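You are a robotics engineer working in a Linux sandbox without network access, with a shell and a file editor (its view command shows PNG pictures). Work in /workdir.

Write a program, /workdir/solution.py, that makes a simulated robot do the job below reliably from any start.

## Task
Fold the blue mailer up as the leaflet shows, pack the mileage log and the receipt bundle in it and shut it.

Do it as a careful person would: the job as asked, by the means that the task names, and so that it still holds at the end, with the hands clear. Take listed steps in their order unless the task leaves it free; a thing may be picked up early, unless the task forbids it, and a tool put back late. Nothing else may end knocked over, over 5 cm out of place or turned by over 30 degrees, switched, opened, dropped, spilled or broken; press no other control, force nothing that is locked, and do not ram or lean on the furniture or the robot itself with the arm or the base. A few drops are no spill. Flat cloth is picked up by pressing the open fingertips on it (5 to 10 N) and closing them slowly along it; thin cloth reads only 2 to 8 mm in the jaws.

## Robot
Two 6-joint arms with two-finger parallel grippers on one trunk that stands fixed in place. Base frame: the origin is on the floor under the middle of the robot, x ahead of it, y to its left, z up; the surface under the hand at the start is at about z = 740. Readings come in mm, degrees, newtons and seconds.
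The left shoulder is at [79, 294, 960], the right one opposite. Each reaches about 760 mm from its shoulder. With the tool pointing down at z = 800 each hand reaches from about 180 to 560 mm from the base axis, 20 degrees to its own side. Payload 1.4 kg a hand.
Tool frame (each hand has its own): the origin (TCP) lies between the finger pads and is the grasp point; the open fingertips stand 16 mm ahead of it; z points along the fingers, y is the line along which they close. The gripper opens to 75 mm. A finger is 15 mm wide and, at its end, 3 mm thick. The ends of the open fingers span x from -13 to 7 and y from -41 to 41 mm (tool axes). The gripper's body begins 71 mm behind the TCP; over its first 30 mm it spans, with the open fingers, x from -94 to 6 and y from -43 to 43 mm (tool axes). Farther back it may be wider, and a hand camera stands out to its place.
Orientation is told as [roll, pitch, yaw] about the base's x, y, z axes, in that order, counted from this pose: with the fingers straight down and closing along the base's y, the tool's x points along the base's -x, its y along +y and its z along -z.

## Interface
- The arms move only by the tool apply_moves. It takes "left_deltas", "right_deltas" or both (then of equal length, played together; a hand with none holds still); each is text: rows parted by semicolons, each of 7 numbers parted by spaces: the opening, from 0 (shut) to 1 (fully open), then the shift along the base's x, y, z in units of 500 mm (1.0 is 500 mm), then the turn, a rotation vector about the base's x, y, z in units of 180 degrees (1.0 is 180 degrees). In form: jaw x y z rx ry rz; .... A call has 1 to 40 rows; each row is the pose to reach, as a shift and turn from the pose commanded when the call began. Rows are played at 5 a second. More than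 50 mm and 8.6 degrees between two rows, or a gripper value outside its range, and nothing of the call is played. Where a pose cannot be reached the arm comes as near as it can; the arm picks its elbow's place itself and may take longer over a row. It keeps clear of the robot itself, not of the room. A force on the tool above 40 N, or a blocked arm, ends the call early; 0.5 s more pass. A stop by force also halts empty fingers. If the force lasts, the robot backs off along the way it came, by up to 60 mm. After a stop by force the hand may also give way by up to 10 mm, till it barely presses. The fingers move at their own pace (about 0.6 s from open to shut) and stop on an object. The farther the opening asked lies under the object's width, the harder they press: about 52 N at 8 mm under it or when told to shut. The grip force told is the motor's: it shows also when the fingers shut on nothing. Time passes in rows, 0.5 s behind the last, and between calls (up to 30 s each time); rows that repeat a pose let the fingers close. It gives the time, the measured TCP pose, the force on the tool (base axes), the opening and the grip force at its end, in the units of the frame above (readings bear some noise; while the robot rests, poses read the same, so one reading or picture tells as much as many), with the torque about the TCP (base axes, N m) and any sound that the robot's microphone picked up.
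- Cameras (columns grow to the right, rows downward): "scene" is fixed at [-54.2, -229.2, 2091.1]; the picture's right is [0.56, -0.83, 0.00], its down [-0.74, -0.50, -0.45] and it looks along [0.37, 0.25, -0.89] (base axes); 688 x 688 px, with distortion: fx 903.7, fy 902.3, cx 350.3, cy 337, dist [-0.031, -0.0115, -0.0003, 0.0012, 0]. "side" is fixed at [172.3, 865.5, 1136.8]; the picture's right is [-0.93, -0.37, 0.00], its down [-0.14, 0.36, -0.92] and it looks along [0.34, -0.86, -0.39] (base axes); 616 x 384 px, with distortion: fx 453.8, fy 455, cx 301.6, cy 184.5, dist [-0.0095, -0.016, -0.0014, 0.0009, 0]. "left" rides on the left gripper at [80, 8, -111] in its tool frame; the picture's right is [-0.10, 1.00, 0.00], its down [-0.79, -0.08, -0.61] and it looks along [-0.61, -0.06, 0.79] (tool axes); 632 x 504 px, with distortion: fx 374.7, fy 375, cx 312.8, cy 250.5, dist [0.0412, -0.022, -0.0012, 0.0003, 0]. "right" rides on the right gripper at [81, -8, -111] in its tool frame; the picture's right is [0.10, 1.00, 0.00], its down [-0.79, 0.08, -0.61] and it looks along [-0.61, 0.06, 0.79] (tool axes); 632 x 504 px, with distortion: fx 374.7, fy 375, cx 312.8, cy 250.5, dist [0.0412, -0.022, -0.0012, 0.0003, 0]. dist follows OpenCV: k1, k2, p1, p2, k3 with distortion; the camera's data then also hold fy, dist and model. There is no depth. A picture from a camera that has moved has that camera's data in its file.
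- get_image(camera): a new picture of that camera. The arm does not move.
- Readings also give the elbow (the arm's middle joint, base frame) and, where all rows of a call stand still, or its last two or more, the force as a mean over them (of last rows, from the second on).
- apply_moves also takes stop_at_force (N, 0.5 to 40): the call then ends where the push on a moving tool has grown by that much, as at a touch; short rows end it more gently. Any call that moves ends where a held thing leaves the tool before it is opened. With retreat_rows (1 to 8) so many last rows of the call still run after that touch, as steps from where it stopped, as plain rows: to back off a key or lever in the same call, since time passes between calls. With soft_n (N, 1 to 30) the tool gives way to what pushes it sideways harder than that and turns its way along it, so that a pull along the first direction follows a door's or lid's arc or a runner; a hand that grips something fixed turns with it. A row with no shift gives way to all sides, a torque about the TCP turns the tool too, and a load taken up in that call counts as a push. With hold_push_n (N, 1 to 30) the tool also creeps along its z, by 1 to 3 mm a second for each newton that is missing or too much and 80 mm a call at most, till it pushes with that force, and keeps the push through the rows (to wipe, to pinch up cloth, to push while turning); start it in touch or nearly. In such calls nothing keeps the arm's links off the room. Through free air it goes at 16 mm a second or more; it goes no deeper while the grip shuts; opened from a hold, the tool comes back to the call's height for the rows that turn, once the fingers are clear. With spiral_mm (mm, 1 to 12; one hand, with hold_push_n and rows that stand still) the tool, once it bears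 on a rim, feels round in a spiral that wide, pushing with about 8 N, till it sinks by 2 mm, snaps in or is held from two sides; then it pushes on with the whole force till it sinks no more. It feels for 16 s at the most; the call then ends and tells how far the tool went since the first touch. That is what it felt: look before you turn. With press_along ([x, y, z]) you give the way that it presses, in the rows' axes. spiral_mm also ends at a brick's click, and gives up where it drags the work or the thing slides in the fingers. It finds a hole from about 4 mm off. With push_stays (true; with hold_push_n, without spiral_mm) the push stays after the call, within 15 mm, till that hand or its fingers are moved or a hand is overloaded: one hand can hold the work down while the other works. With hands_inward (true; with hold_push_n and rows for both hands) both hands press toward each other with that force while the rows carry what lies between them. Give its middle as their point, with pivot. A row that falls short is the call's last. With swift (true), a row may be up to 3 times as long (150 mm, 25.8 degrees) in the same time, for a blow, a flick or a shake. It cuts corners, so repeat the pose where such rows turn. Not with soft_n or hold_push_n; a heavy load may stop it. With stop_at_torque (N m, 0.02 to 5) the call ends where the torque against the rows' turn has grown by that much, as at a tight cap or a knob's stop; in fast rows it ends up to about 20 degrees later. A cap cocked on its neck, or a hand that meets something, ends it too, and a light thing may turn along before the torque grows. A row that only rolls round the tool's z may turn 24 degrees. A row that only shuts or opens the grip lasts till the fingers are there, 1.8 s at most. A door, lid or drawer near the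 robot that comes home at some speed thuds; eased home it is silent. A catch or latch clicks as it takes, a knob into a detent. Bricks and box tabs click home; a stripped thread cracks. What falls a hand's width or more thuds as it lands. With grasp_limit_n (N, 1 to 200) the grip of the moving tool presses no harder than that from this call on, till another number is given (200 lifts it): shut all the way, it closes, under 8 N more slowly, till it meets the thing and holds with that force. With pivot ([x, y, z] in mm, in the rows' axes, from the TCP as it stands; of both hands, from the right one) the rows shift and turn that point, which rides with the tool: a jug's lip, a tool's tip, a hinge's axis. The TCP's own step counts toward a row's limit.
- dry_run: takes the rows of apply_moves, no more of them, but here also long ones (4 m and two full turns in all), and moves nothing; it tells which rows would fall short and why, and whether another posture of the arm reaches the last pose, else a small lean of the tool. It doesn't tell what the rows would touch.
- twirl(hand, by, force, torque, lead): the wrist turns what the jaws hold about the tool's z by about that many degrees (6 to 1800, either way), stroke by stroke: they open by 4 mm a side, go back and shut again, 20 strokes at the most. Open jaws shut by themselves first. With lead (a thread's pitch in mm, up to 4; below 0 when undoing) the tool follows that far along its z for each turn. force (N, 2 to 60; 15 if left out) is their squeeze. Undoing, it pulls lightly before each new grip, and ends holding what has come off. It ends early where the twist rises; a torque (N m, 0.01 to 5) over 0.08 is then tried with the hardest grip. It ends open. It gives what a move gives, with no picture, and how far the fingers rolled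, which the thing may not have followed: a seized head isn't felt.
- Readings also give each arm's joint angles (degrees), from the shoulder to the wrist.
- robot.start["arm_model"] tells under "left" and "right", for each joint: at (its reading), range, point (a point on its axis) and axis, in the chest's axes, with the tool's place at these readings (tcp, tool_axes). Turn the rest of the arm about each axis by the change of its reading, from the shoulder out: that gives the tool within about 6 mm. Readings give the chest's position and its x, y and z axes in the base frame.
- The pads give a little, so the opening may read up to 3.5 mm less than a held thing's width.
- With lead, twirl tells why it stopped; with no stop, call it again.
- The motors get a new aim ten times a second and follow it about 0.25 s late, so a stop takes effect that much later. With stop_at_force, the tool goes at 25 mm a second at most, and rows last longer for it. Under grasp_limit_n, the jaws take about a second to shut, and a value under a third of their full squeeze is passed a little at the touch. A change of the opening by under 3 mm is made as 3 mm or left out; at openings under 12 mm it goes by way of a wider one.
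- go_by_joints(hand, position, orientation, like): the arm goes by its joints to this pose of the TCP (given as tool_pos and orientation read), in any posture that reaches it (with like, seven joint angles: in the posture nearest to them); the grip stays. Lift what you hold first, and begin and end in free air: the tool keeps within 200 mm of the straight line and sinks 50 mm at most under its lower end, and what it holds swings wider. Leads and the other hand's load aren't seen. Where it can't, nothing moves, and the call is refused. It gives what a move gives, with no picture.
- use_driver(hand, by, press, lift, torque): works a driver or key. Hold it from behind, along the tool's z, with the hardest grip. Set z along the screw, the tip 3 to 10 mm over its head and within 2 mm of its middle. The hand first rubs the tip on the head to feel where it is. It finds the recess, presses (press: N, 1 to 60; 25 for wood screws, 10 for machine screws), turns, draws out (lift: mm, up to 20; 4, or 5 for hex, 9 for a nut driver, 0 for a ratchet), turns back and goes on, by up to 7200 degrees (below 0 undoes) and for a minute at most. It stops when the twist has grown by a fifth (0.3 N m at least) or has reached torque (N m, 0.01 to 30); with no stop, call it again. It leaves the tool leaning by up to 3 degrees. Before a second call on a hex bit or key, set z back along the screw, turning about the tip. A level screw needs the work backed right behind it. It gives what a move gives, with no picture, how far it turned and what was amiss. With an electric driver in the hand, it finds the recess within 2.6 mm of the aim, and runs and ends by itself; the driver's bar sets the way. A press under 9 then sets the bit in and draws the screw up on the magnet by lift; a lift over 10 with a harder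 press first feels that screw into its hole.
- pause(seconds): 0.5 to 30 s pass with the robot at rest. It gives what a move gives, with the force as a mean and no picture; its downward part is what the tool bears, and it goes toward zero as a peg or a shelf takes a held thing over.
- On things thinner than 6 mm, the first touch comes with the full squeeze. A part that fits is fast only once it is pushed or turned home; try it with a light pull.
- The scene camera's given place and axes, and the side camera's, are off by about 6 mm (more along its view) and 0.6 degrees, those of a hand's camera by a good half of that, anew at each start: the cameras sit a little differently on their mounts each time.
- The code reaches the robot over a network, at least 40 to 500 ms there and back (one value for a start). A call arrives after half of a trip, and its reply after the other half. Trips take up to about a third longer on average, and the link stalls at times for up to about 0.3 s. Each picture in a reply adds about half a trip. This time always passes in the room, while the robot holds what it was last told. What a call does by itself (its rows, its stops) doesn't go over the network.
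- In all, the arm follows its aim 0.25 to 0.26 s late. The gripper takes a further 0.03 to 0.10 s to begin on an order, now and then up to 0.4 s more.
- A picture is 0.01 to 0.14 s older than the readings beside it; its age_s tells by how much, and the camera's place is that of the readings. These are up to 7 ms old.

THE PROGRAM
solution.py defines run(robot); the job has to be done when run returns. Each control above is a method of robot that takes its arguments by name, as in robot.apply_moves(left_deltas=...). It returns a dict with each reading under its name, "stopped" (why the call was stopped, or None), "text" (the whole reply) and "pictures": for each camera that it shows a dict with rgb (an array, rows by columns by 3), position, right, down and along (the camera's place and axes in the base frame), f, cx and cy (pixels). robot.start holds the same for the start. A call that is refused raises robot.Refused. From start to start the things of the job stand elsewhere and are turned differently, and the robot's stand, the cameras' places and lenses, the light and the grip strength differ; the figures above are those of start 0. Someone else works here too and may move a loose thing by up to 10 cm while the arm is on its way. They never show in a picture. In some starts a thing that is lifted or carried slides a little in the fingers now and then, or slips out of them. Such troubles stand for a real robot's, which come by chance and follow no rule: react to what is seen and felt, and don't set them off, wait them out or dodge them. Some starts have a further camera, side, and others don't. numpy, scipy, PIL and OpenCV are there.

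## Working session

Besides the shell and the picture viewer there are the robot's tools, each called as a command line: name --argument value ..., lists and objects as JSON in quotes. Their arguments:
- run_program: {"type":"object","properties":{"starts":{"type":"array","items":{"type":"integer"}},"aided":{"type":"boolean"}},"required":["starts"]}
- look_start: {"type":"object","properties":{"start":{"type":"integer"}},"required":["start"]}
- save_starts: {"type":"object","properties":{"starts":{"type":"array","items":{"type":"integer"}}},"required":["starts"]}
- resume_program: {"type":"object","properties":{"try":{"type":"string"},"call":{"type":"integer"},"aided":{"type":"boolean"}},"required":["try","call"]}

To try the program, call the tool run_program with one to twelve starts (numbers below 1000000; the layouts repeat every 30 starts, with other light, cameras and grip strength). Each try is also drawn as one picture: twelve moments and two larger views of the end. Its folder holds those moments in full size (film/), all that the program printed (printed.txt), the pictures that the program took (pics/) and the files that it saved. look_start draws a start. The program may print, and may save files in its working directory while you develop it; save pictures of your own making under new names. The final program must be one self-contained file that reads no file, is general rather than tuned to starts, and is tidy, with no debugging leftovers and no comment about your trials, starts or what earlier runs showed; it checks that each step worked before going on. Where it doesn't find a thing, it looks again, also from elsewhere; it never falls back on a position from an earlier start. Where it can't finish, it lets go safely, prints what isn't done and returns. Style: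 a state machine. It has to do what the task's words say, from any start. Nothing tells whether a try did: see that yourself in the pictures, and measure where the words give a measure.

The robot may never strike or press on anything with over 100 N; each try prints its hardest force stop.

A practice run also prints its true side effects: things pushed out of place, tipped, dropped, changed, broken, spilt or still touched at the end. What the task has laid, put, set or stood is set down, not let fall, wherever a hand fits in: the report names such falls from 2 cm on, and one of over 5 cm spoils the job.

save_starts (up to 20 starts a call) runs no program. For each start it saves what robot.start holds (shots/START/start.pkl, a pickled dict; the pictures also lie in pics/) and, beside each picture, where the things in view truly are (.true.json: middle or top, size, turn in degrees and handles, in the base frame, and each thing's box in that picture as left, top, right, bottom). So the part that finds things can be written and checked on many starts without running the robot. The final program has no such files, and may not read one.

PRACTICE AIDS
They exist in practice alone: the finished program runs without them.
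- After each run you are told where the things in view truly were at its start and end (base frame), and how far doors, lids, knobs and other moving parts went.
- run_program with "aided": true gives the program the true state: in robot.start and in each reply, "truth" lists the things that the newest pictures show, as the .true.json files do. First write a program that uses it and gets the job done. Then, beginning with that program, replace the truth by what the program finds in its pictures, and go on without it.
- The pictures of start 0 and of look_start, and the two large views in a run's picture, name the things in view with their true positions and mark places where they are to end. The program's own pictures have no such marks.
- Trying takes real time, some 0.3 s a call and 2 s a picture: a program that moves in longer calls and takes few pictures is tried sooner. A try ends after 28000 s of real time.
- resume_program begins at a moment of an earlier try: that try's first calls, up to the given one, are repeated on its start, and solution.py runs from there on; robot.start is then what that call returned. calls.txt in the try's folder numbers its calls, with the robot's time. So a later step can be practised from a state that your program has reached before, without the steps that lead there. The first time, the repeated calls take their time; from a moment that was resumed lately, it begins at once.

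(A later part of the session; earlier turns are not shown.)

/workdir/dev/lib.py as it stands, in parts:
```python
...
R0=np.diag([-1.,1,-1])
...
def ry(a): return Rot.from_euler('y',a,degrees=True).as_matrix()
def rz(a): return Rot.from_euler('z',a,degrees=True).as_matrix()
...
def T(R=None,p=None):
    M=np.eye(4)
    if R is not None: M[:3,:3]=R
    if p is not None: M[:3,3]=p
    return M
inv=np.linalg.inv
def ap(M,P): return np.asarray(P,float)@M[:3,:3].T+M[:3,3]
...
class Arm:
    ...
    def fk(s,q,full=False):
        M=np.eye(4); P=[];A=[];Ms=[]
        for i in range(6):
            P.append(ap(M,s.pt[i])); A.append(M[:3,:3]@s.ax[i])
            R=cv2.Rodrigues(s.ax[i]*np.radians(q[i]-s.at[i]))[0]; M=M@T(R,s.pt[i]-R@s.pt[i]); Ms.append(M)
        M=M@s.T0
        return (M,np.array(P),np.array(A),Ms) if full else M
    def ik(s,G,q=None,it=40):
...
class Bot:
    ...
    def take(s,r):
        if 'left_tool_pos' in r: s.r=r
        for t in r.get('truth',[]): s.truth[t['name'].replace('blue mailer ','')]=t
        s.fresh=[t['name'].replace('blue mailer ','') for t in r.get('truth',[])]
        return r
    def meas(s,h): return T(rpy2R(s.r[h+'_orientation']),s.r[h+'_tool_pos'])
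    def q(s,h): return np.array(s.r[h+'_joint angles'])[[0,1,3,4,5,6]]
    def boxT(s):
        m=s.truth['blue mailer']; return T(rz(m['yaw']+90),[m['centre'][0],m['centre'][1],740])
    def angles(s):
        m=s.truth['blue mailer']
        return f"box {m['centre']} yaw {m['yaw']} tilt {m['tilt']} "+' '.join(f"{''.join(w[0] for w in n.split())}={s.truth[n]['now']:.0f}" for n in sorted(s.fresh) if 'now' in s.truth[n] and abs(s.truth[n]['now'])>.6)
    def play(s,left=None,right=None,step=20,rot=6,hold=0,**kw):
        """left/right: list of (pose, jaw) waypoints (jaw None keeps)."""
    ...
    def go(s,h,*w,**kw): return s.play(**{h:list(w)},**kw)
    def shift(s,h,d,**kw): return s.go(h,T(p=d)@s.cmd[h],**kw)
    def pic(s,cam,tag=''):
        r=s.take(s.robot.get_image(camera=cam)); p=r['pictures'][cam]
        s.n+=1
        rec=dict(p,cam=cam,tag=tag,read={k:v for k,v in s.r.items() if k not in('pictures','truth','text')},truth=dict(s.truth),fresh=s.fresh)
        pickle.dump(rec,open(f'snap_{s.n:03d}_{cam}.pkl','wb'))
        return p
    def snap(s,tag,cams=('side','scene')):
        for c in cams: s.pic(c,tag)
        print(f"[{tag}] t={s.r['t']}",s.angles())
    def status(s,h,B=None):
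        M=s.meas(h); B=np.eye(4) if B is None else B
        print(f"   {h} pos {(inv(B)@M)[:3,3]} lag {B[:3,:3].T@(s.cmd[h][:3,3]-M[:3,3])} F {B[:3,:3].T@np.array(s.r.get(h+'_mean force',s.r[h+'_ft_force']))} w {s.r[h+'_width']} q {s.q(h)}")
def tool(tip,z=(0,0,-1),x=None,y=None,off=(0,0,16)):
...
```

View /workdir/pics/v.png

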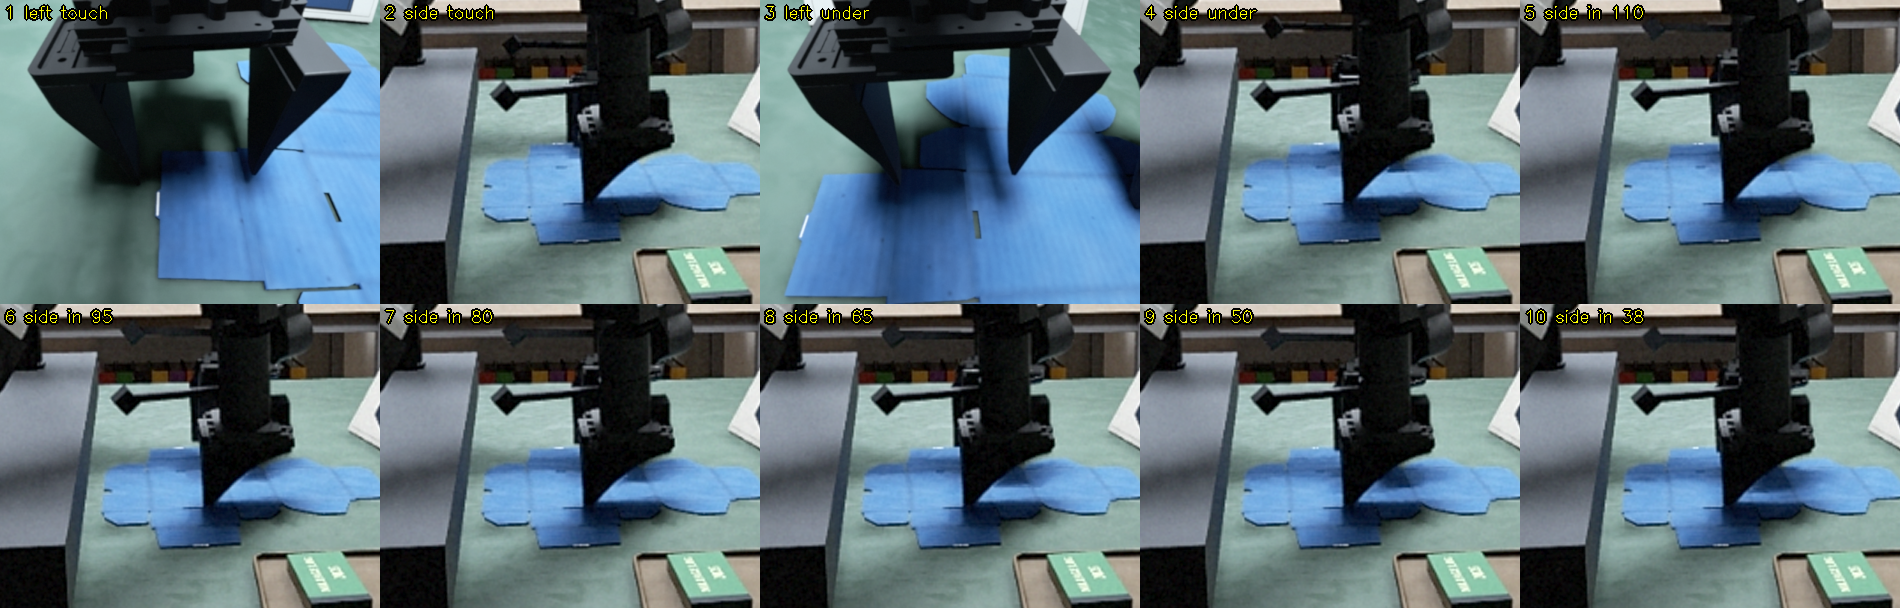

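```bash
cd /workdir/dev; cat >> lib.py <<'E'
KP=np.array([80,80,80,10,10,10.])
ARMS={h:Arm(m) for h,m in pickle.load(open('/workdir/shots/22/start.pkl','rb'))['arm_model'].items()}
def loaded(b,h,G,F,off=(0,0,16)):
    """command that leaves the tool at G while its point `off` pushes with F (world, N)."""
    a=ARMS[h]; q,e=a.ik(G,b.q(h)); M,P,A,_=a.fk(q,True)
    tau=np.cross(A,ap(M,off)-P)@np.asarray(F,float)/1000
    return a.fk(q+np.degrees(tau/KP))@inv(M)@G
def tipat(b,h,B,off=(0,0,16)): return ap(inv(B)@b.meas(h),off)
E
cat > exp.py <<'E'
from lib import *
def run(robot):
    b=Bot(robot); B=b.boxT(); off=(0,37.5,16)
    def L(tip,tilt=10): return B@tool(tip,z=[0,-np.sin(np.radians(tilt)),-np.cos(np.radians(tilt))],x=[-1,0,0],off=off)
    def Rr(tip): return B@tool(tip,z=[0,.15,-1],x=[-1,0,0])
    b.play(left=[(L([68,135,200]),1),(L([68,135,25]),1)],right=[(Rr([35,-65,200]),0),(Rr([35,-65,15]),0)],step=40)
    b.shift('left',[0,0,-40],step=3,stop_at_force=4); z0=tipat(b,'left',B,off)[2]
    b.go('right',Rr([35,-65,1]),loaded(b,'right',Rr([35,-65,2]),[0,0,-15]),step=6,hold=3); b.status('right',B)
    b.go('left',loaded(b,'left',L([68,122,z0]),[0,-5,-1],off),step=4,hold=2); p=tipat(b,'left',B,off); print(p)
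    b.snap('touch',('left','side'))
    def at(a,F=4,r=42,tilt=None):
        d=np.array([0,np.cos(np.radians(a)),np.sin(np.radians(a))])
        return loaded(b,'left',L(p+r*d-[0,42,0],min(10+a*.6,45) if tilt is None else tilt),-F*d,off)
    for a in (15,30,45,60):
        b.go('left',at(a-7),at(a),step=4); print(a,b.angles()[38:],tipat(b,'left',B,off))
    b.snap('60',('left','side'))
    b.go('left',at(60,0,55),step=4,hold=3); print('released',b.angles()[38:])
    b.go('left',L([68,135,50],30),L([68,135,8],30),step=10); b.snap('rel',('left','side'))
    for a in (75,90,105,120,135):
        b.go('left',*[at(x,0,25,30) for x in range(15,a+1,15)],step=5,hold=2); print(a,b.angles()[38:])
        b.go('left',*[at(x,0,25,30) for x in range(a,14,-15)],step=5,hold=2); print('released',b.angles()[38:])
    b.snap('end',('left','side'))
    b.take(robot.pause(seconds=10)); print('10 s',b.angles()[38:])
    b.take(robot.pause(seconds=30)); print('40 s',b.angles()[38:])
E
```

```text
(no output)
```

run_program --starts '[22]' --aided true

```text
start 22: the program ran to its end; ended at 103 s after 30 calls; force stops 0; side effects: records box is still touched; picture: runs/012_start22/film.png
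truly, at the start (base frame, mm): blue mailer middle [277.0, 63.0, 741.0], turned -90.0 degrees; mileage log middle [375.0, -273.0, 752.0], turned 90.0 degrees; blue mailer inside top [281.0, 63.0, 743.0], turned -90.0 degrees; receipt bundle middle [475.0, -280.0, 752.0], turned 81.0 degrees; blue mailer back wall middle [351.0, 63.0, 741.0], turned to -0.0 degrees (shut 90.0, open 0.0); blue mailer left back ear middle [350.0, 163.0, 741.0], turned to 0.0 degrees (shut 90.0, open 0.0); blue mailer left outer wall middle [277.0, 174.0, 741.0], turned to -0.0 degrees (shut 90.0, open 0.0); blue mailer lid middle [423.0, 62.0, 741.0], turned to -0.0 degrees (shut 90.0, open 0.0); blue mailer left lid wing middle [424.0, 154.0, 741.0], turned to 0.0 degrees (shut 90.0, open 0.0); blue mailer left wall top middle [277.0, 205.0, 741.0], turned to -0.0 degrees (shut 90.0, open 0.0); blue mailer front wall middle [203.0, 64.0, 741.0], turned to 0.0 degrees (shut 90.0, open 0.0); blue mailer left front ear middle [205.0, 164.0, 741.0], turned to -0.0 degrees (shut 90.0, open 0.0); blue mailer right back ear middle [348.0, -37.0, 741.0], turned to 0.0 degrees (shut 90.0, open 0.0); blue mailer left inner wall middle [278.0, 235.0, 741.0], turned to -0.0 degrees (shut 90.0, open 0.0); blue mailer right outer wall middle [276.0, -48.0, 741.0], turned to -0.0 degrees (shut 90.0, open 0.0); blue mailer right lid wing middle [422.0, -29.0, 741.0], turned to 0.0 degrees (shut 90.0, open 0.0)
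truly, at the end (base frame, mm): blue mailer middle [277.0, 63.0, 741.0], turned -90.0 degrees; mileage log middle [375.0, -273.0, 752.0], turned 90.0 degrees; blue mailer inside top [281.0, 63.0, 743.0], turned -90.0 degrees; receipt bundle middle [475.0, -280.0, 752.0], turned 81.0 degrees; blue mailer left back ear middle [350.0, 163.0, 742.0], turned to 0.0 degrees (shut 90.0, open 0.0); blue mailer right back ear middle [348.0, -37.0, 742.0], turned to 0.0 degrees (shut 90.0, open 0.0); blue mailer right outer wall middle [276.0, -48.0, 742.0], turned to 0.0 degrees (shut 90.0, open 0.0); blue mailer back wall middle [351.0, 63.0, 742.0], turned to 0.0 degrees (shut 90.0, open 0.0); blue mailer left lid wing middle [424.0, 154.0, 742.0], turned to -0.0 degrees (shut 90.0, open 0.0); blue mailer right wall top middle [276.0, -79.0, 742.0], turned to -0.0 degrees (shut 90.0, open 0.0); blue mailer left outer wall middle [277.0, 174.0, 742.0], turned to -0.0 degrees (shut 90.0, open 0.0); blue mailer left wall top middle [278.0, 205.0, 742.0], turned to -0.0 degrees (shut 90.0, open 0.0); blue mailer lid middle [423.0, 62.0, 742.0], turned to -0.0 degrees (shut 90.0, open 0.0); blue mailer right lid wing middle [422.0, -29.0, 742.0], turned to -0.0 degrees (shut 90.0, open 0.0); blue mailer right inner wall middle [275.0, -109.0, 742.0], turned to -0.0 degrees (shut 90.0, open 0.0); blue mailer right front ear middle [203.0, -36.0, 742.0], turned to 0.0 degrees (shut 90.0, open 0.0)
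truly, parts that move: blue mailer back wall turns from 90 (shut) to 0 (open) degrees: -0 at the start, -0 to -0 on the way, 0 at the end; blue mailer left back ear turns from 90 (shut) to 0 (open) degrees: 0 at the start, 0 to 8.5 on the way, 0 at the end; blue mailer left outer wall turns from 90 (shut) to 0 (open) degrees: -0 at the start, -0 to -0 on the way, -0 at the end; blue mailer lid turns from 90 (shut) to 0 (open) degrees: -0 at the start, -0 to -0 on the way, -0 at the end; blue mailer left lid wing turns from 90 (shut) to 0 (open) degrees: 0 at the start, 0 to 0 on the way, -0 at the end; blue mailer left wall top turns from 90 (shut) to 0 (open) degrees: -0 at the start, -0 to -0 on the way, -0 at the end; blue mailer front wall turns from 90 (shut) to 0 (open) degrees: 0 at the start, 0 to 0 on the way, -0 at the end; blue mailer left front ear turns from 90 (shut) to 0 (open) degrees: -0 at the start, -0 to -0 on the way, -0 at the end
   >> 7.3 touch
   right pos [ 36.4 -69.9  18.2] lag [-13.  -25.  -33.9] F [-0.6 -0.6 13.4] w 0.0 q [ 42.6  42.3 100.3  31.9  84.9  42.9]
[ 70.6 114.    0.7]
[touch] t=13.7 box [277.0, 63.0, 741.0] yaw -90.0 tilt 0 
15 t 0 lbe=8 [ 71.  114.5   7. ]
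30 t 0  [69.8 95.9 21.1]
45 t 0  [69.2 95.5 27.4]
60 t 0  [69.8 91.7 33.2]
[60] t=19.4 box [277.0, 63.0, 741.0] yaw -90.0 tilt 0 
released t 0 
[rel] t=24.1 box [277.0, 63.0, 741.0] yaw -90.0 tilt 0 
75 t 0 
released t 0 
90 t 0 
released t 0 
105 t 0 
released t 0 
120 t 0 
released t 0 
135 t 0 
released t 0 
[end] t=61.7 box [277.0, 63.0, 741.0] yaw -90.0 tilt 0 
10 s t 0 
40 s t 0
```

```bash
cd /workdir; python3 dev/sheet.py -n 4 -w 400
```

```text
/workdir/runs/012_start22
```

View /workdir/pics/v.png

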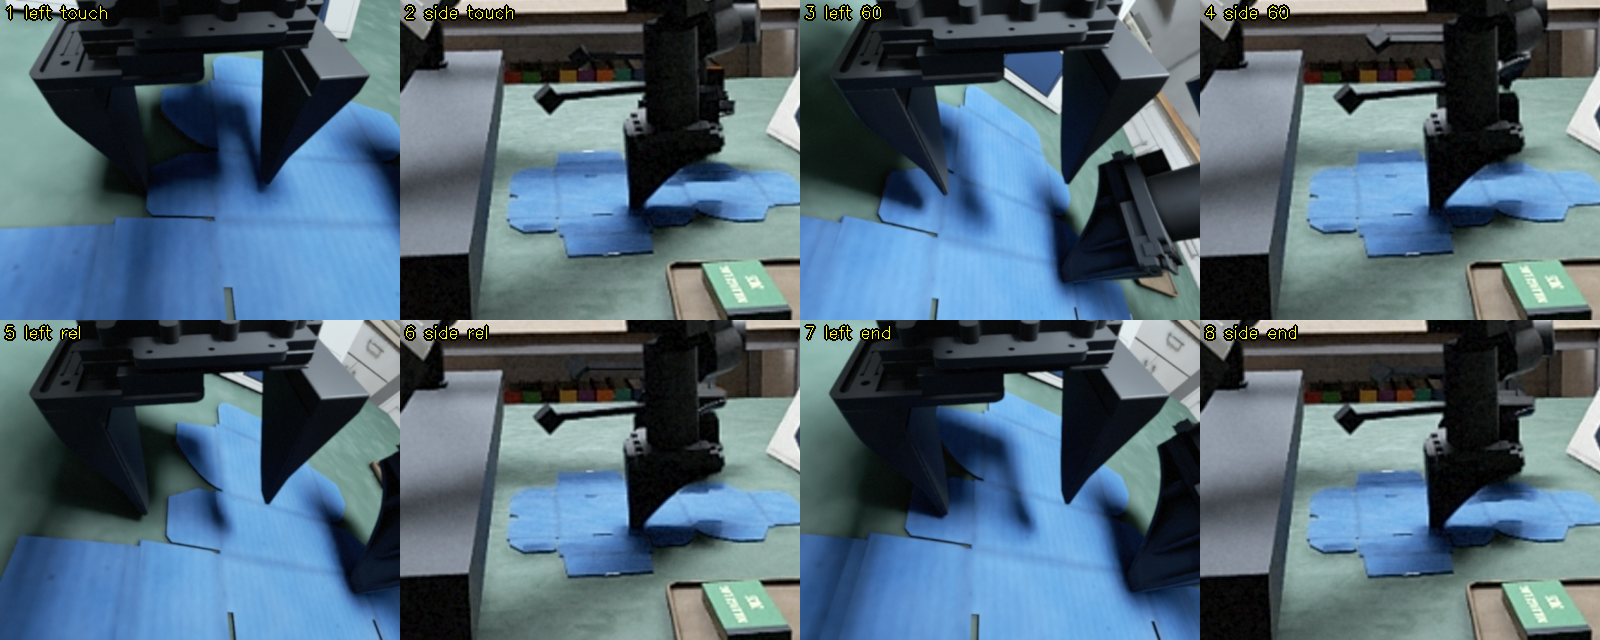

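```bash
cd /workdir/dev; python3 - <<'E'
s=open('exp.py').read()
s=s.replace("[0,0,-15]","[0,0,-25]").replace("L([68,122,z0]),[0,-5,-1]","L([68,115,z0]),[0,-9,-3]").replace("def at(a,F=4","def at(a,F=9")
s=s.replace("""    for a in (15,30,45,60):
        b.go('left',at(a-7),at(a),step=4); print(a,b.angles()[38:],tipat(b,'left',B,off))""","""    for a in (5,10,15,20,25,30,40,50,60):
        b.go('left',at(a,9-a/15),step=4,hold=2); print(a,b.angles()[38:],tipat(b,'left',B,off),b.r['left_mean force'])""")
open('exp.py','w').write(s)
E
```

```text
(no output)
```

run_program --starts '[22]' --aided true

```text
start 22: the program ran to its end; ended at 113 s after 35 calls; force stops 0; side effects: records box is still touched; picture: runs/013_start22/film.png
truly, at the start (base frame, mm): blue mailer middle [277.0, 63.0, 741.0], turned -90.0 degrees; mileage log middle [375.0, -273.0, 752.0], turned 90.0 degrees; blue mailer inside top [281.0, 63.0, 743.0], turned -90.0 degrees; receipt bundle middle [475.0, -280.0, 752.0], turned 81.0 degrees; blue mailer back wall middle [351.0, 63.0, 741.0], turned to -0.0 degrees (shut 90.0, open 0.0); blue mailer left back ear middle [350.0, 163.0, 741.0], turned to 0.0 degrees (shut 90.0, open 0.0); blue mailer left outer wall middle [277.0, 174.0, 741.0], turned to -0.0 degrees (shut 90.0, open 0.0); blue mailer lid middle [423.0, 62.0, 741.0], turned to -0.0 degrees (shut 90.0, open 0.0); blue mailer left lid wing middle [424.0, 154.0, 741.0], turned to 0.0 degrees (shut 90.0, open 0.0); blue mailer left wall top middle [277.0, 205.0, 741.0], turned to -0.0 degrees (shut 90.0, open 0.0); blue mailer front wall middle [203.0, 64.0, 741.0], turned to 0.0 degrees (shut 90.0, open 0.0); blue mailer left front ear middle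 [205.0, 164.0, 741.0], turned to -0.0 degrees (shut 90.0, open 0.0); blue mailer right back ear middle [348.0, -37.0, 741.0], turned to 0.0 degrees (shut 90.0, open 0.0); blue mailer left inner wall middle [278.0, 235.0, 741.0], turned to -0.0 degrees (shut 90.0, open 0.0); blue mailer right outer wall middle [276.0, -48.0, 741.0], turned to -0.0 degrees (shut 90.0, open 0.0); blue mailer right lid wing middle [422.0, -29.0, 741.0], turned to 0.0 degrees (shut 90.0, open 0.0)
truly, at the end (base frame, mm): blue mailer middle [277.0, 63.0, 741.0], turned -91.0 degrees; mileage log middle [375.0, -273.0, 752.0], turned 90.0 degrees; blue mailer inside top [281.0, 63.0, 743.0], turned -91.0 degrees; receipt bundle middle [475.0, -280.0, 752.0], turned 81.0 degrees; blue mailer left back ear middle [350.0, 162.0, 742.0], turned to 2.5 degrees (shut 90.0, open 0.0); blue mailer right back ear middle [348.0, -38.0, 741.0], turned to 0.0 degrees (shut 90.0, open 0.0); blue mailer right outer wall middle [276.0, -48.0, 741.0], turned to 0.0 degrees (shut 90.0, open 0.0); blue mailer back wall middle [351.0, 62.0, 741.0], turned to 0.0 degrees (shut 90.0, open 0.0); blue mailer left lid wing middle [424.0, 153.0, 742.0], turned to -0.0 degrees (shut 90.0, open 0.0); blue mailer left outer wall middle [278.0, 174.0, 742.0], turned to -0.0 degrees (shut 90.0, open 0.0); blue mailer right wall top middle [275.0, -79.0, 742.0], turned to -0.0 degrees (shut 90.0, open 0.0); blue mailer left wall top middle [278.0, 205.0, 742.0], turned to -0.0 degrees (shut 90.0, open 0.0); blue mailer lid middle [423.0, 61.0, 742.0], turned to -0.0 degrees (shut 90.0, open 0.0); blue mailer right lid wing middle [422.0, -30.0, 741.0], turned to 0.0 degrees (shut 90.0, open 0.0); blue mailer right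 inner wall middle [275.0, -109.0, 742.0], turned to -0.0 degrees (shut 90.0, open 0.0); blue mailer right front ear middle [203.0, -36.0, 741.0], turned to 0.0 degrees (shut 90.0, open 0.0)
truly, parts that move: blue mailer back wall turns from 90 (shut) to 0 (open) degrees: -0 at the start, -0 to -0 on the way, 0 at the end; blue mailer left back ear turns from 90 (shut) to 0 (open) degrees: 0 at the start, 0 to 17.5 on the way, 2.5 at the end; blue mailer left outer wall turns from 90 (shut) to 0 (open) degrees: -0 at the start, -0 to -0 on the way, -0 at the end; blue mailer lid turns from 90 (shut) to 0 (open) degrees: -0 at the start, -0 to -0 on the way, -0 at the end; blue mailer left lid wing turns from 90 (shut) to 0 (open) degrees: 0 at the start, 0 to 0 on the way, -0 at the end; blue mailer left wall top turns from 90 (shut) to 0 (open) degrees: -0 at the start, -0 to -0 on the way, -0 at the end; blue mailer front wall turns from 90 (shut) to 0 (open) degrees: 0 at the start, 0 to 0 on the way, -0 at the end; blue mailer left front ear turns from 90 (shut) to 0 (open) degrees: -0 at the start, -0 to -0 on the way, -0 at the end
   >> 7.3 touch
   right pos [ 36.9 -70.8  17.2] lag [-22.5 -43.8 -52.9] F [-0.2 -0.2 23.6] w 0.0 q [ 42.5  42.2 100.6  31.5  85.2  42.7]
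[ 70.1 111.7   0.5]
[touch] t=16.3 box [277.0, 63.0, 741.0] yaw -90.0 tilt 0 
5 t 0 lbe=2 [ 70.7 112.3   1.9] [0.35, 7.46, -0.85]
10 t 0 lbe=5 [ 70.9 112.5   4.6] [0.43, 6.95, -0.07]
15 t 0 lbe=8 [ 71.2 112.4   7.2] [1.67, 6.29, -0.34]
20 t 0 lbe=13 [ 71.4 112.5  10.7] [2.33, 6.45, -0.6]
25 t 0 lbe=15 [ 71.4 112.3  12.4] [1.76, 5.72, -0.41]
30 t 0 lbe=18 [ 71.3 112.2  14.1] [2.41, 5.47, -0.02]
40 t 0 lbe=2 [67.1 88.7 24.9] [2.18, -0.39, -0.78]
50 t 0 lbe=2 [69.8 90.3 29.9] [-1.34, -0.42, 0.52]
60 t 0 lbe=2 [68.4 90.7 31. ] [0.6, -0.23, 0.17]
[60] t=29.3 box [277.0, 63.0, 741.0] yaw -91.0 tilt 0 lbe=2
released t 0 lbe=2
[rel] t=34.0 box [277.0, 63.0, 741.0] yaw -91.0 tilt 0 lbe=2
75 t 0 lbe=2
released t 0 lbe=2
90 t 0 lbe=2
released t 0 lbe=2
105 t 0 lbe=2
released t 0 lbe=2
120 t 0 lbe=2
released t 0 lbe=2
135 t 0 lbe=2
released t 0 lbe=2
[end] t=71.9 box [277.0, 63.0, 741.0] yaw -91.0 tilt 0 lbe=2
10 s t 0 lbe=2
40 s t 0 lbe=2
```

```bash
cd /workdir/dev; cat > exp.py <<'E'
from lib import *
def run(robot):
    b=Bot(robot)
    b.play(left=[(T(R0,[330,160,900]),0)],right=[(T(rz(90)@ry(-52)@R0,[330,-150,900]),1)],step=40)
    b.play(left=[(T(R0,[330,20,865]),0)],right=[(T(rz(90)@ry(-52)@R0,[330,-60,895]),1)],step=40); b.pic('right','side')
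    b.go('left',T(rz(-90)@R0,[330,20,865]),step=40); b.pic('right','front')
    b.go('left',T(rz(-45)@R0,[330,20,865]),step=40); b.pic('right','45')
    b.go('left',(T(rz(20)@R0,[330,35,865]),1),step=40,hold=3); b.pic('right','open')
E
```

```text
(no output)
```

run_program --starts '[22]'

```text
start 22: the program ran to its end; ended at 14 s after 9 calls; force stops 0; side effects: none; picture: runs/014_start22/film.png
truly, at the start (base frame, mm): blue mailer middle [277.0, 63.0, 741.0], turned -90.0 degrees; mileage log middle [375.0, -273.0, 752.0], turned 90.0 degrees; blue mailer inside top [281.0, 63.0, 743.0], turned -90.0 degrees; receipt bundle middle [475.0, -280.0, 752.0], turned 81.0 degrees; blue mailer back wall middle [351.0, 63.0, 741.0], turned to -0.0 degrees (shut 90.0, open 0.0); blue mailer left back ear middle [350.0, 163.0, 741.0], turned to 0.0 degrees (shut 90.0, open 0.0); blue mailer left outer wall middle [277.0, 174.0, 741.0], turned to -0.0 degrees (shut 90.0, open 0.0); blue mailer lid middle [423.0, 62.0, 741.0], turned to -0.0 degrees (shut 90.0, open 0.0); blue mailer left lid wing middle [424.0, 154.0, 741.0], turned to 0.0 degrees (shut 90.0, open 0.0); blue mailer left wall top middle [277.0, 205.0, 741.0], turned to -0.0 degrees (shut 90.0, open 0.0); blue mailer front wall middle [203.0, 64.0, 741.0], turned to 0.0 degrees (shut 90.0, open 0.0); blue mailer left front ear middle [205.0, 164.0, 741.0], turned to -0.0 degrees (shut 90.0, open 0.0); blue mailer right back ear middle [348.0, -37.0, 741.0], turned to 0.0 degrees (shut 90.0, open 0.0); blue mailer left inner wall middle [278.0, 235.0, 741.0], turned to -0.0 degrees (shut 90.0, open 0.0); blue mailer right outer wall middle [276.0, -48.0, 741.0], turned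 to -0.0 degrees (shut 90.0, open 0.0); blue mailer right lid wing middle [422.0, -29.0, 741.0], turned to 0.0 degrees (shut 90.0, open 0.0)
truly, at the end (base frame, mm): blue mailer middle [277.0, 63.0, 741.0], turned -90.0 degrees; mileage log middle [375.0, -273.0, 752.0], turned 90.0 degrees; blue mailer inside top [281.0, 63.0, 743.0], turned -90.0 degrees; receipt bundle middle [475.0, -280.0, 752.0], turned 81.0 degrees; blue mailer back wall middle [351.0, 63.0, 741.0], turned to -0.0 degrees (shut 90.0, open 0.0); blue mailer right back ear middle [348.0, -37.0, 741.0], turned to 0.0 degrees (shut 90.0, open 0.0); blue mailer lid middle [423.0, 62.0, 741.0], turned to -0.0 degrees (shut 90.0, open 0.0); blue mailer right outer wall middle [276.0, -48.0, 741.0], turned to -0.0 degrees (shut 90.0, open 0.0); blue mailer right lid wing middle [422.0, -29.0, 741.0], turned to 0.0 degrees (shut 90.0, open 0.0); blue mailer right wall top middle [276.0, -79.0, 741.0], turned to -0.0 degrees (shut 90.0, open 0.0); blue mailer left back ear middle [350.0, 163.0, 741.0], turned to 0.0 degrees (shut 90.0, open 0.0); blue mailer right inner wall middle [275.0, -109.0, 741.0], turned to -0.0 degrees (shut 90.0, open 0.0); blue mailer front wall middle [203.0, 64.0, 741.0], turned to 0.0 degrees (shut 90.0, open 0.0); blue mailer left lid wing middle [424.0, 154.0, 741.0], turned to 0.0 degrees (shut 90.0, open 0.0); blue mailer left outer wall middle [277.0, 174.0, 741.0], turned to -0.0 degrees (shut 90.0, open 0.0); blue mailer right front ear middle [203.0, -36.0, 741.0], turned to -0.0 degrees (shut 90.0, open 0.0)
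truly, parts that move: blue mailer back wall turns from 90 (shut) to 0 (open) degrees: -0 at the start, -0 to -0 on the way, -0 at the end; blue mailer left back ear turns from 90 (shut) to 0 (open) degrees: 0 at the start, 0 to 0 on the way, 0 at the end; blue mailer left outer wall turns from 90 (shut) to 0 (open) degrees: -0 at the start, -0 to -0 on the way, -0 at the end; blue mailer lid turns from 90 (shut) to 0 (open) degrees: -0 at the start, -0 to -0 on the way, -0 at the end; blue mailer left lid wing turns from 90 (shut) to 0 (open) degrees: 0 at the start, 0 to 0 on the way, 0 at the end; blue mailer left wall top turns from 90 (shut) to 0 (open) degrees: -0 at the start, -0 to -0 on the way, -0 at the end; blue mailer front wall turns from 90 (shut) to 0 (open) degrees: 0 at the start, 0 to 0 on the way, 0 at the end; blue mailer left front ear turns from 90 (shut) to 0 (open) degrees: -0 at the start, -0 to -0 on the way, -0 at the end
   >> 7.5 ['left hand out of reach, approached as far as the arm can: row 6 (row 6: the arm would meet the other arm; shor']
   >> 13.4 ['left hand out of reach, approached as far as the arm can: row 14 (row 14: joint 6 at its end (1 is at the shou']
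```

```bash
cd /workdir; python3 - <<'E'
import glob,pickle,cv2,numpy as np
run=sorted(glob.glob('runs/*'))[-1]; ims=[]
for f in sorted(glob.glob(run+'/snap*')):
    im=pickle.load(open(f,'rb'))['rgb'][::-1,::-1,::-1][130:400,190:460]
    ims.append(cv2.resize((255*(im/255.)**.5).astype(np.uint8),None,fx=1.8,fy=1.8,interpolation=cv2.INTER_CUBIC))
cv2.imwrite('pics/v.png',np.hstack(ims))
E
```

```text
(no output)
```

View /workdir/pics/v.png

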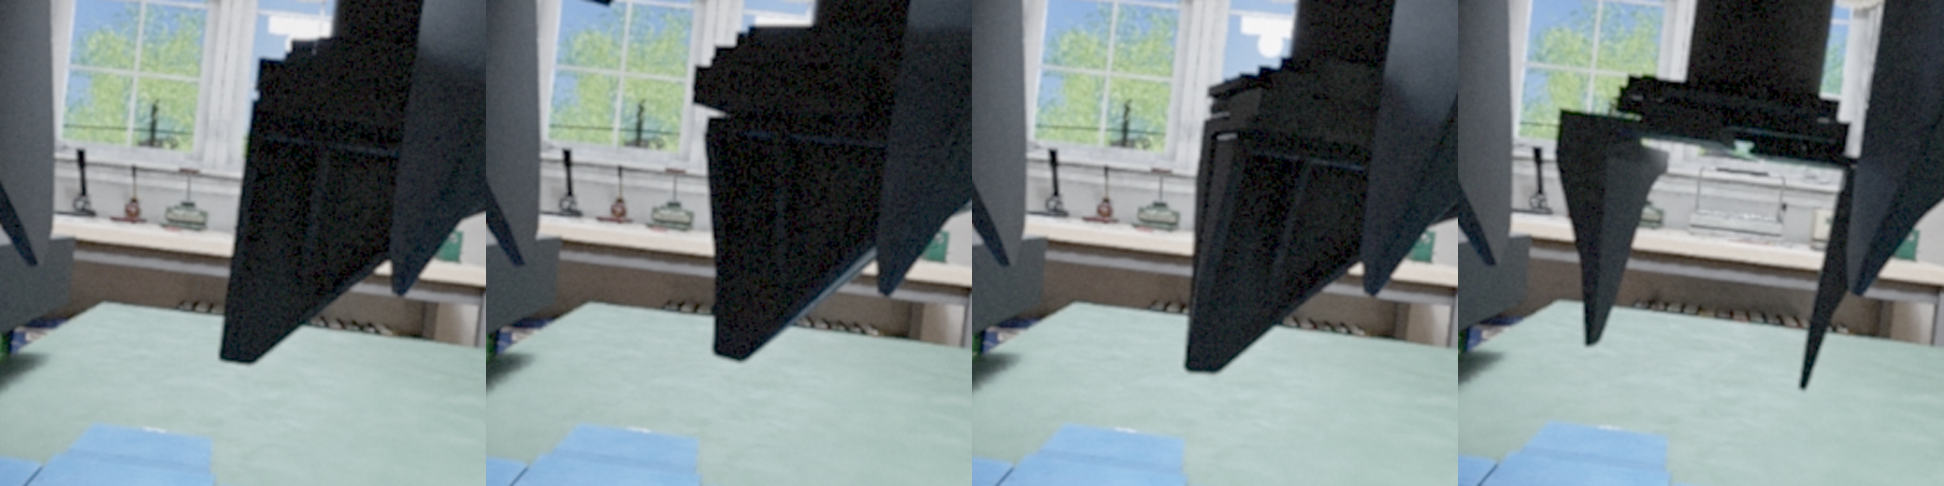

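```bash
cd /workdir/dev; cat > exp.py <<'E'
from lib import *
def run(robot):
    b=Bot(robot); B=b.boxT(); off=(0,37.5,16)
    def L(tip,tilt=10): return B@tool(tip,z=[0,-np.sin(np.radians(tilt)),-np.cos(np.radians(tilt))],x=[-1,0,0],off=off)
    def Rr(tip): return B@tool(tip,z=[0,.15,-1],x=[-1,0,0])
    b.play(left=[(L([68,135,200]),1),(L([68,135,25]),1)],right=[(Rr([35,-65,200]),0),(Rr([35,-65,15]),0)],step=40)
    b.shift('left',[0,0,-40],step=3,stop_at_force=4); z0=tipat(b,'left',B,off)[2]
    b.go('right',Rr([35,-65,1]),loaded(b,'right',Rr([35,-65,2]),[0,0,-25]),step=6,hold=3)
    b.go('left',loaded(b,'left',L([68,113,z0]),[0,-9,-3],off),step=4,hold=2); p=tipat(b,'left',B,off); print(p)
    b.snap('touch',('left','side'))
    def at(a,F=9,Tn=0,r=42,tilt=None):
        d=np.array([0,np.cos(np.radians(a)),np.sin(np.radians(a))]); n=np.array([0,-d[2],d[1]])
        return loaded(b,'left',L(p+r*d-[0,42,0],min(10+a*.6,45) if tilt is None else tilt),-F*d+Tn*n,off)
    for a in (10,15,20,25,30):
        b.go('left',at(a,9,2.5),step=4,hold=2); print(a,b.angles()[38:],tipat(b,'left',B,off),b.r['left_mean force'])
    b.go('left',at(15,6,0),at(8,4,-1),at(8,0,0,55),step=4,hold=3); print('released',b.angles()[38:])
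    b.go('left',L([68,135,20],45),L([68,130,1],45),step=10); b.snap('rel',('left','side'))
    b.go('left',L([68,100,1],45),step=5); b.snap('under',('left','side'))
    for a in (45,60,75,90,105,120,135):
        b.go('left',*[at(x,0,3,25,30) for x in range(15,a+1,15)],step=5,hold=2); print(a,b.angles()[38:],b.r['left_mean force'])
        b.go('left',*[at(x,0,0,25,30) for x in range(a,14,-15)],step=5,hold=2); print('released',b.angles()[38:])
    b.snap('end',('left','side'))
    b.take(robot.pause(seconds=10)); print('10 s',b.angles()[38:])
    b.take(robot.pause(seconds=30)); print('40 s',b.angles()[38:])
E
```

```text
(no output)
```

run_program --starts '[22]' --aided true

```text
start 22: the program ran to its end; ended at 125 s after 36 calls; force stops 0; side effects: records box is still touched; picture: runs/015_start22/film.png
truly, at the start (base frame, mm): blue mailer middle [277.0, 63.0, 741.0], turned -90.0 degrees; mileage log middle [375.0, -273.0, 752.0], turned 90.0 degrees; blue mailer inside top [281.0, 63.0, 743.0], turned -90.0 degrees; receipt bundle middle [475.0, -280.0, 752.0], turned 81.0 degrees; blue mailer back wall middle [351.0, 63.0, 741.0], turned to -0.0 degrees (shut 90.0, open 0.0); blue mailer left back ear middle [350.0, 163.0, 741.0], turned to 0.0 degrees (shut 90.0, open 0.0); blue mailer left outer wall middle [277.0, 174.0, 741.0], turned to -0.0 degrees (shut 90.0, open 0.0); blue mailer lid middle [423.0, 62.0, 741.0], turned to -0.0 degrees (shut 90.0, open 0.0); blue mailer left lid wing middle [424.0, 154.0, 741.0], turned to 0.0 degrees (shut 90.0, open 0.0); blue mailer left wall top middle [277.0, 205.0, 741.0], turned to -0.0 degrees (shut 90.0, open 0.0); blue mailer front wall middle [203.0, 64.0, 741.0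], turned to 0.0 degrees (shut 90.0, open 0.0); blue mailer left front ear middle [205.0, 164.0, 741.0], turned to -0.0 degrees (shut 90.0, open 0.0); blue mailer right back ear middle [348.0, -37.0, 741.0], turned to 0.0 degrees (shut 90.0, open 0.0); blue mailer left inner wall middle [278.0, 235.0, 741.0], turned to -0.0 degrees (shut 90.0, open 0.0); blue mailer right outer wall middle [276.0, -48.0, 741.0], turned to -0.0 degrees (shut 90.0, open 0.0); blue mailer right lid wing middle [422.0, -29.0, 741.0], turned to 0.0 degrees (shut 90.0, open 0.0)
truly, at the end (base frame, mm): blue mailer middle [277.0, 63.0, 741.0], turned -91.0 degrees; mileage log middle [375.0, -273.0, 752.0], turned 90.0 degrees; blue mailer inside top [281.0, 63.0, 743.0], turned -91.0 degrees; receipt bundle middle [475.0, -280.0, 752.0], turned 81.0 degrees; blue mailer left back ear middle [351.0, 145.0, 761.0], turned to 81.3 degrees (shut 90.0, open 0.0); blue mailer right back ear middle [348.0, -38.0, 742.0], turned to 0.0 degrees (shut 90.0, open 0.0); blue mailer right outer wall middle [276.0, -48.0, 741.0], turned to 0.0 degrees (shut 90.0, open 0.0); blue mailer back wall middle [351.0, 62.0, 741.0], turned to 0.0 degrees (shut 90.0, open 0.0); blue mailer left lid wing middle [425.0, 153.0, 742.0], turned to -0.0 degrees (shut 90.0, open 0.0); blue mailer right wall top middle [275.0, -79.0, 742.0], turned to -0.0 degrees (shut 90.0, open 0.0); blue mailer left outer wall middle [279.0, 174.0, 742.0], turned to -0.0 degrees (shut 90.0, open 0.0); blue mailer left wall top middle [279.0, 205.0, 742.0], turned to -0.0 degrees (shut 90.0, open 0.0); blue mailer lid middle [424.0, 61.0, 742.0], turned to -0.0 degrees (shut 90.0, open 0.0); blue mailer right lid wing middle [422.0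, -31.0, 741.0], turned to 0.0 degrees (shut 90.0, open 0.0); blue mailer right inner wall middle [275.0, -109.0, 742.0], turned to -0.0 degrees (shut 90.0, open 0.0); blue mailer right front ear middle [203.0, -36.0, 742.0], turned to 0.0 degrees (shut 90.0, open 0.0)
truly, parts that move: blue mailer back wall turns from 90 (shut) to 0 (open) degrees: -0 at the start, -0 to -0 on the way, 0 at the end; blue mailer left back ear turns from 90 (shut) to 0 (open) degrees: 0 at the start, 0 to 148.7 on the way, 81.3 at the end; blue mailer left outer wall turns from 90 (shut) to 0 (open) degrees: -0 at the start, -0 to -0 on the way, -0 at the end; blue mailer lid turns from 90 (shut) to 0 (open) degrees: -0 at the start, -0 to -0 on the way, -0 at the end; blue mailer left lid wing turns from 90 (shut) to 0 (open) degrees: 0 at the start, 0 to 0 on the way, -0 at the end; blue mailer left wall top turns from 90 (shut) to 0 (open) degrees: -0 at the start, -0 to -0 on the way, -0 at the end; blue mailer front wall turns from 90 (shut) to 0 (open) degrees: 0 at the start, 0 to 0 on the way, -0 at the end; blue mailer left front ear turns from 90 (shut) to 0 (open) degrees: -0 at the start, -0 to -0 on the way, -0 at the end
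   >> 7.3 touch
[ 70.1 111.8   0.2]
[touch] t=16.3 box [277.0, 63.0, 741.0] yaw -90.0 tilt 0 
10 t 0 lbe=6 [ 71.1 112.1   5.2] [-0.02, 8.33, -1.47]
15 t 0 lbe=14 [ 71.3 111.3  11.1] [2.2, 8.06, 0.41]
20 t 0 lbe=16 [ 71.5 110.8  13.5] [1.28, 8.23, 0.47]
25 t 0 lbe=23 [ 71.6 109.7  17.5] [1.97, 8.65, 1.25]
30 t 0 lbe=28 [ 71.7 108.4  20.6] [1.17, 8.77, 2.95]
released t 0 lbe=7
[rel] t=31.1 box [277.0, 63.0, 741.0] yaw -91.0 tilt 0 lbe=7
[under] t=33.1 box [277.0, 63.0, 741.0] yaw -91.0 tilt 0 lbe=17
45 t 0 lbe=61 [-0.15, 1.86, -2.17]
released t 0 lbe=44
60 t 0 lbe=76 [-0.12, 1.65, -2.54]
released t 0 lbe=44
75 t 0 lbe=95 [-0.07, 2.04, -1.62]
released t 0 lbe=48
90 t 0 lbe=112 [0.14, 1.68, -0.02]
released t 0 lbe=58
105 t 0 lbe=126 [-1.5, 1.81, 0.59]
released t 0 lbe=66
120 t 0 lbe=137 [-1.54, 1.46, 0.81]
released t 0 lbe=74
135 t 0 lbe=149 [0.18, 0.97, 1.66]
released t 0 lbe=81
[end] t=83.8 box [277.0, 63.0, 741.0] yaw -91.0 tilt 0 lbe=81
10 s t 0 lbe=81
40 s t 0 lbe=81
```

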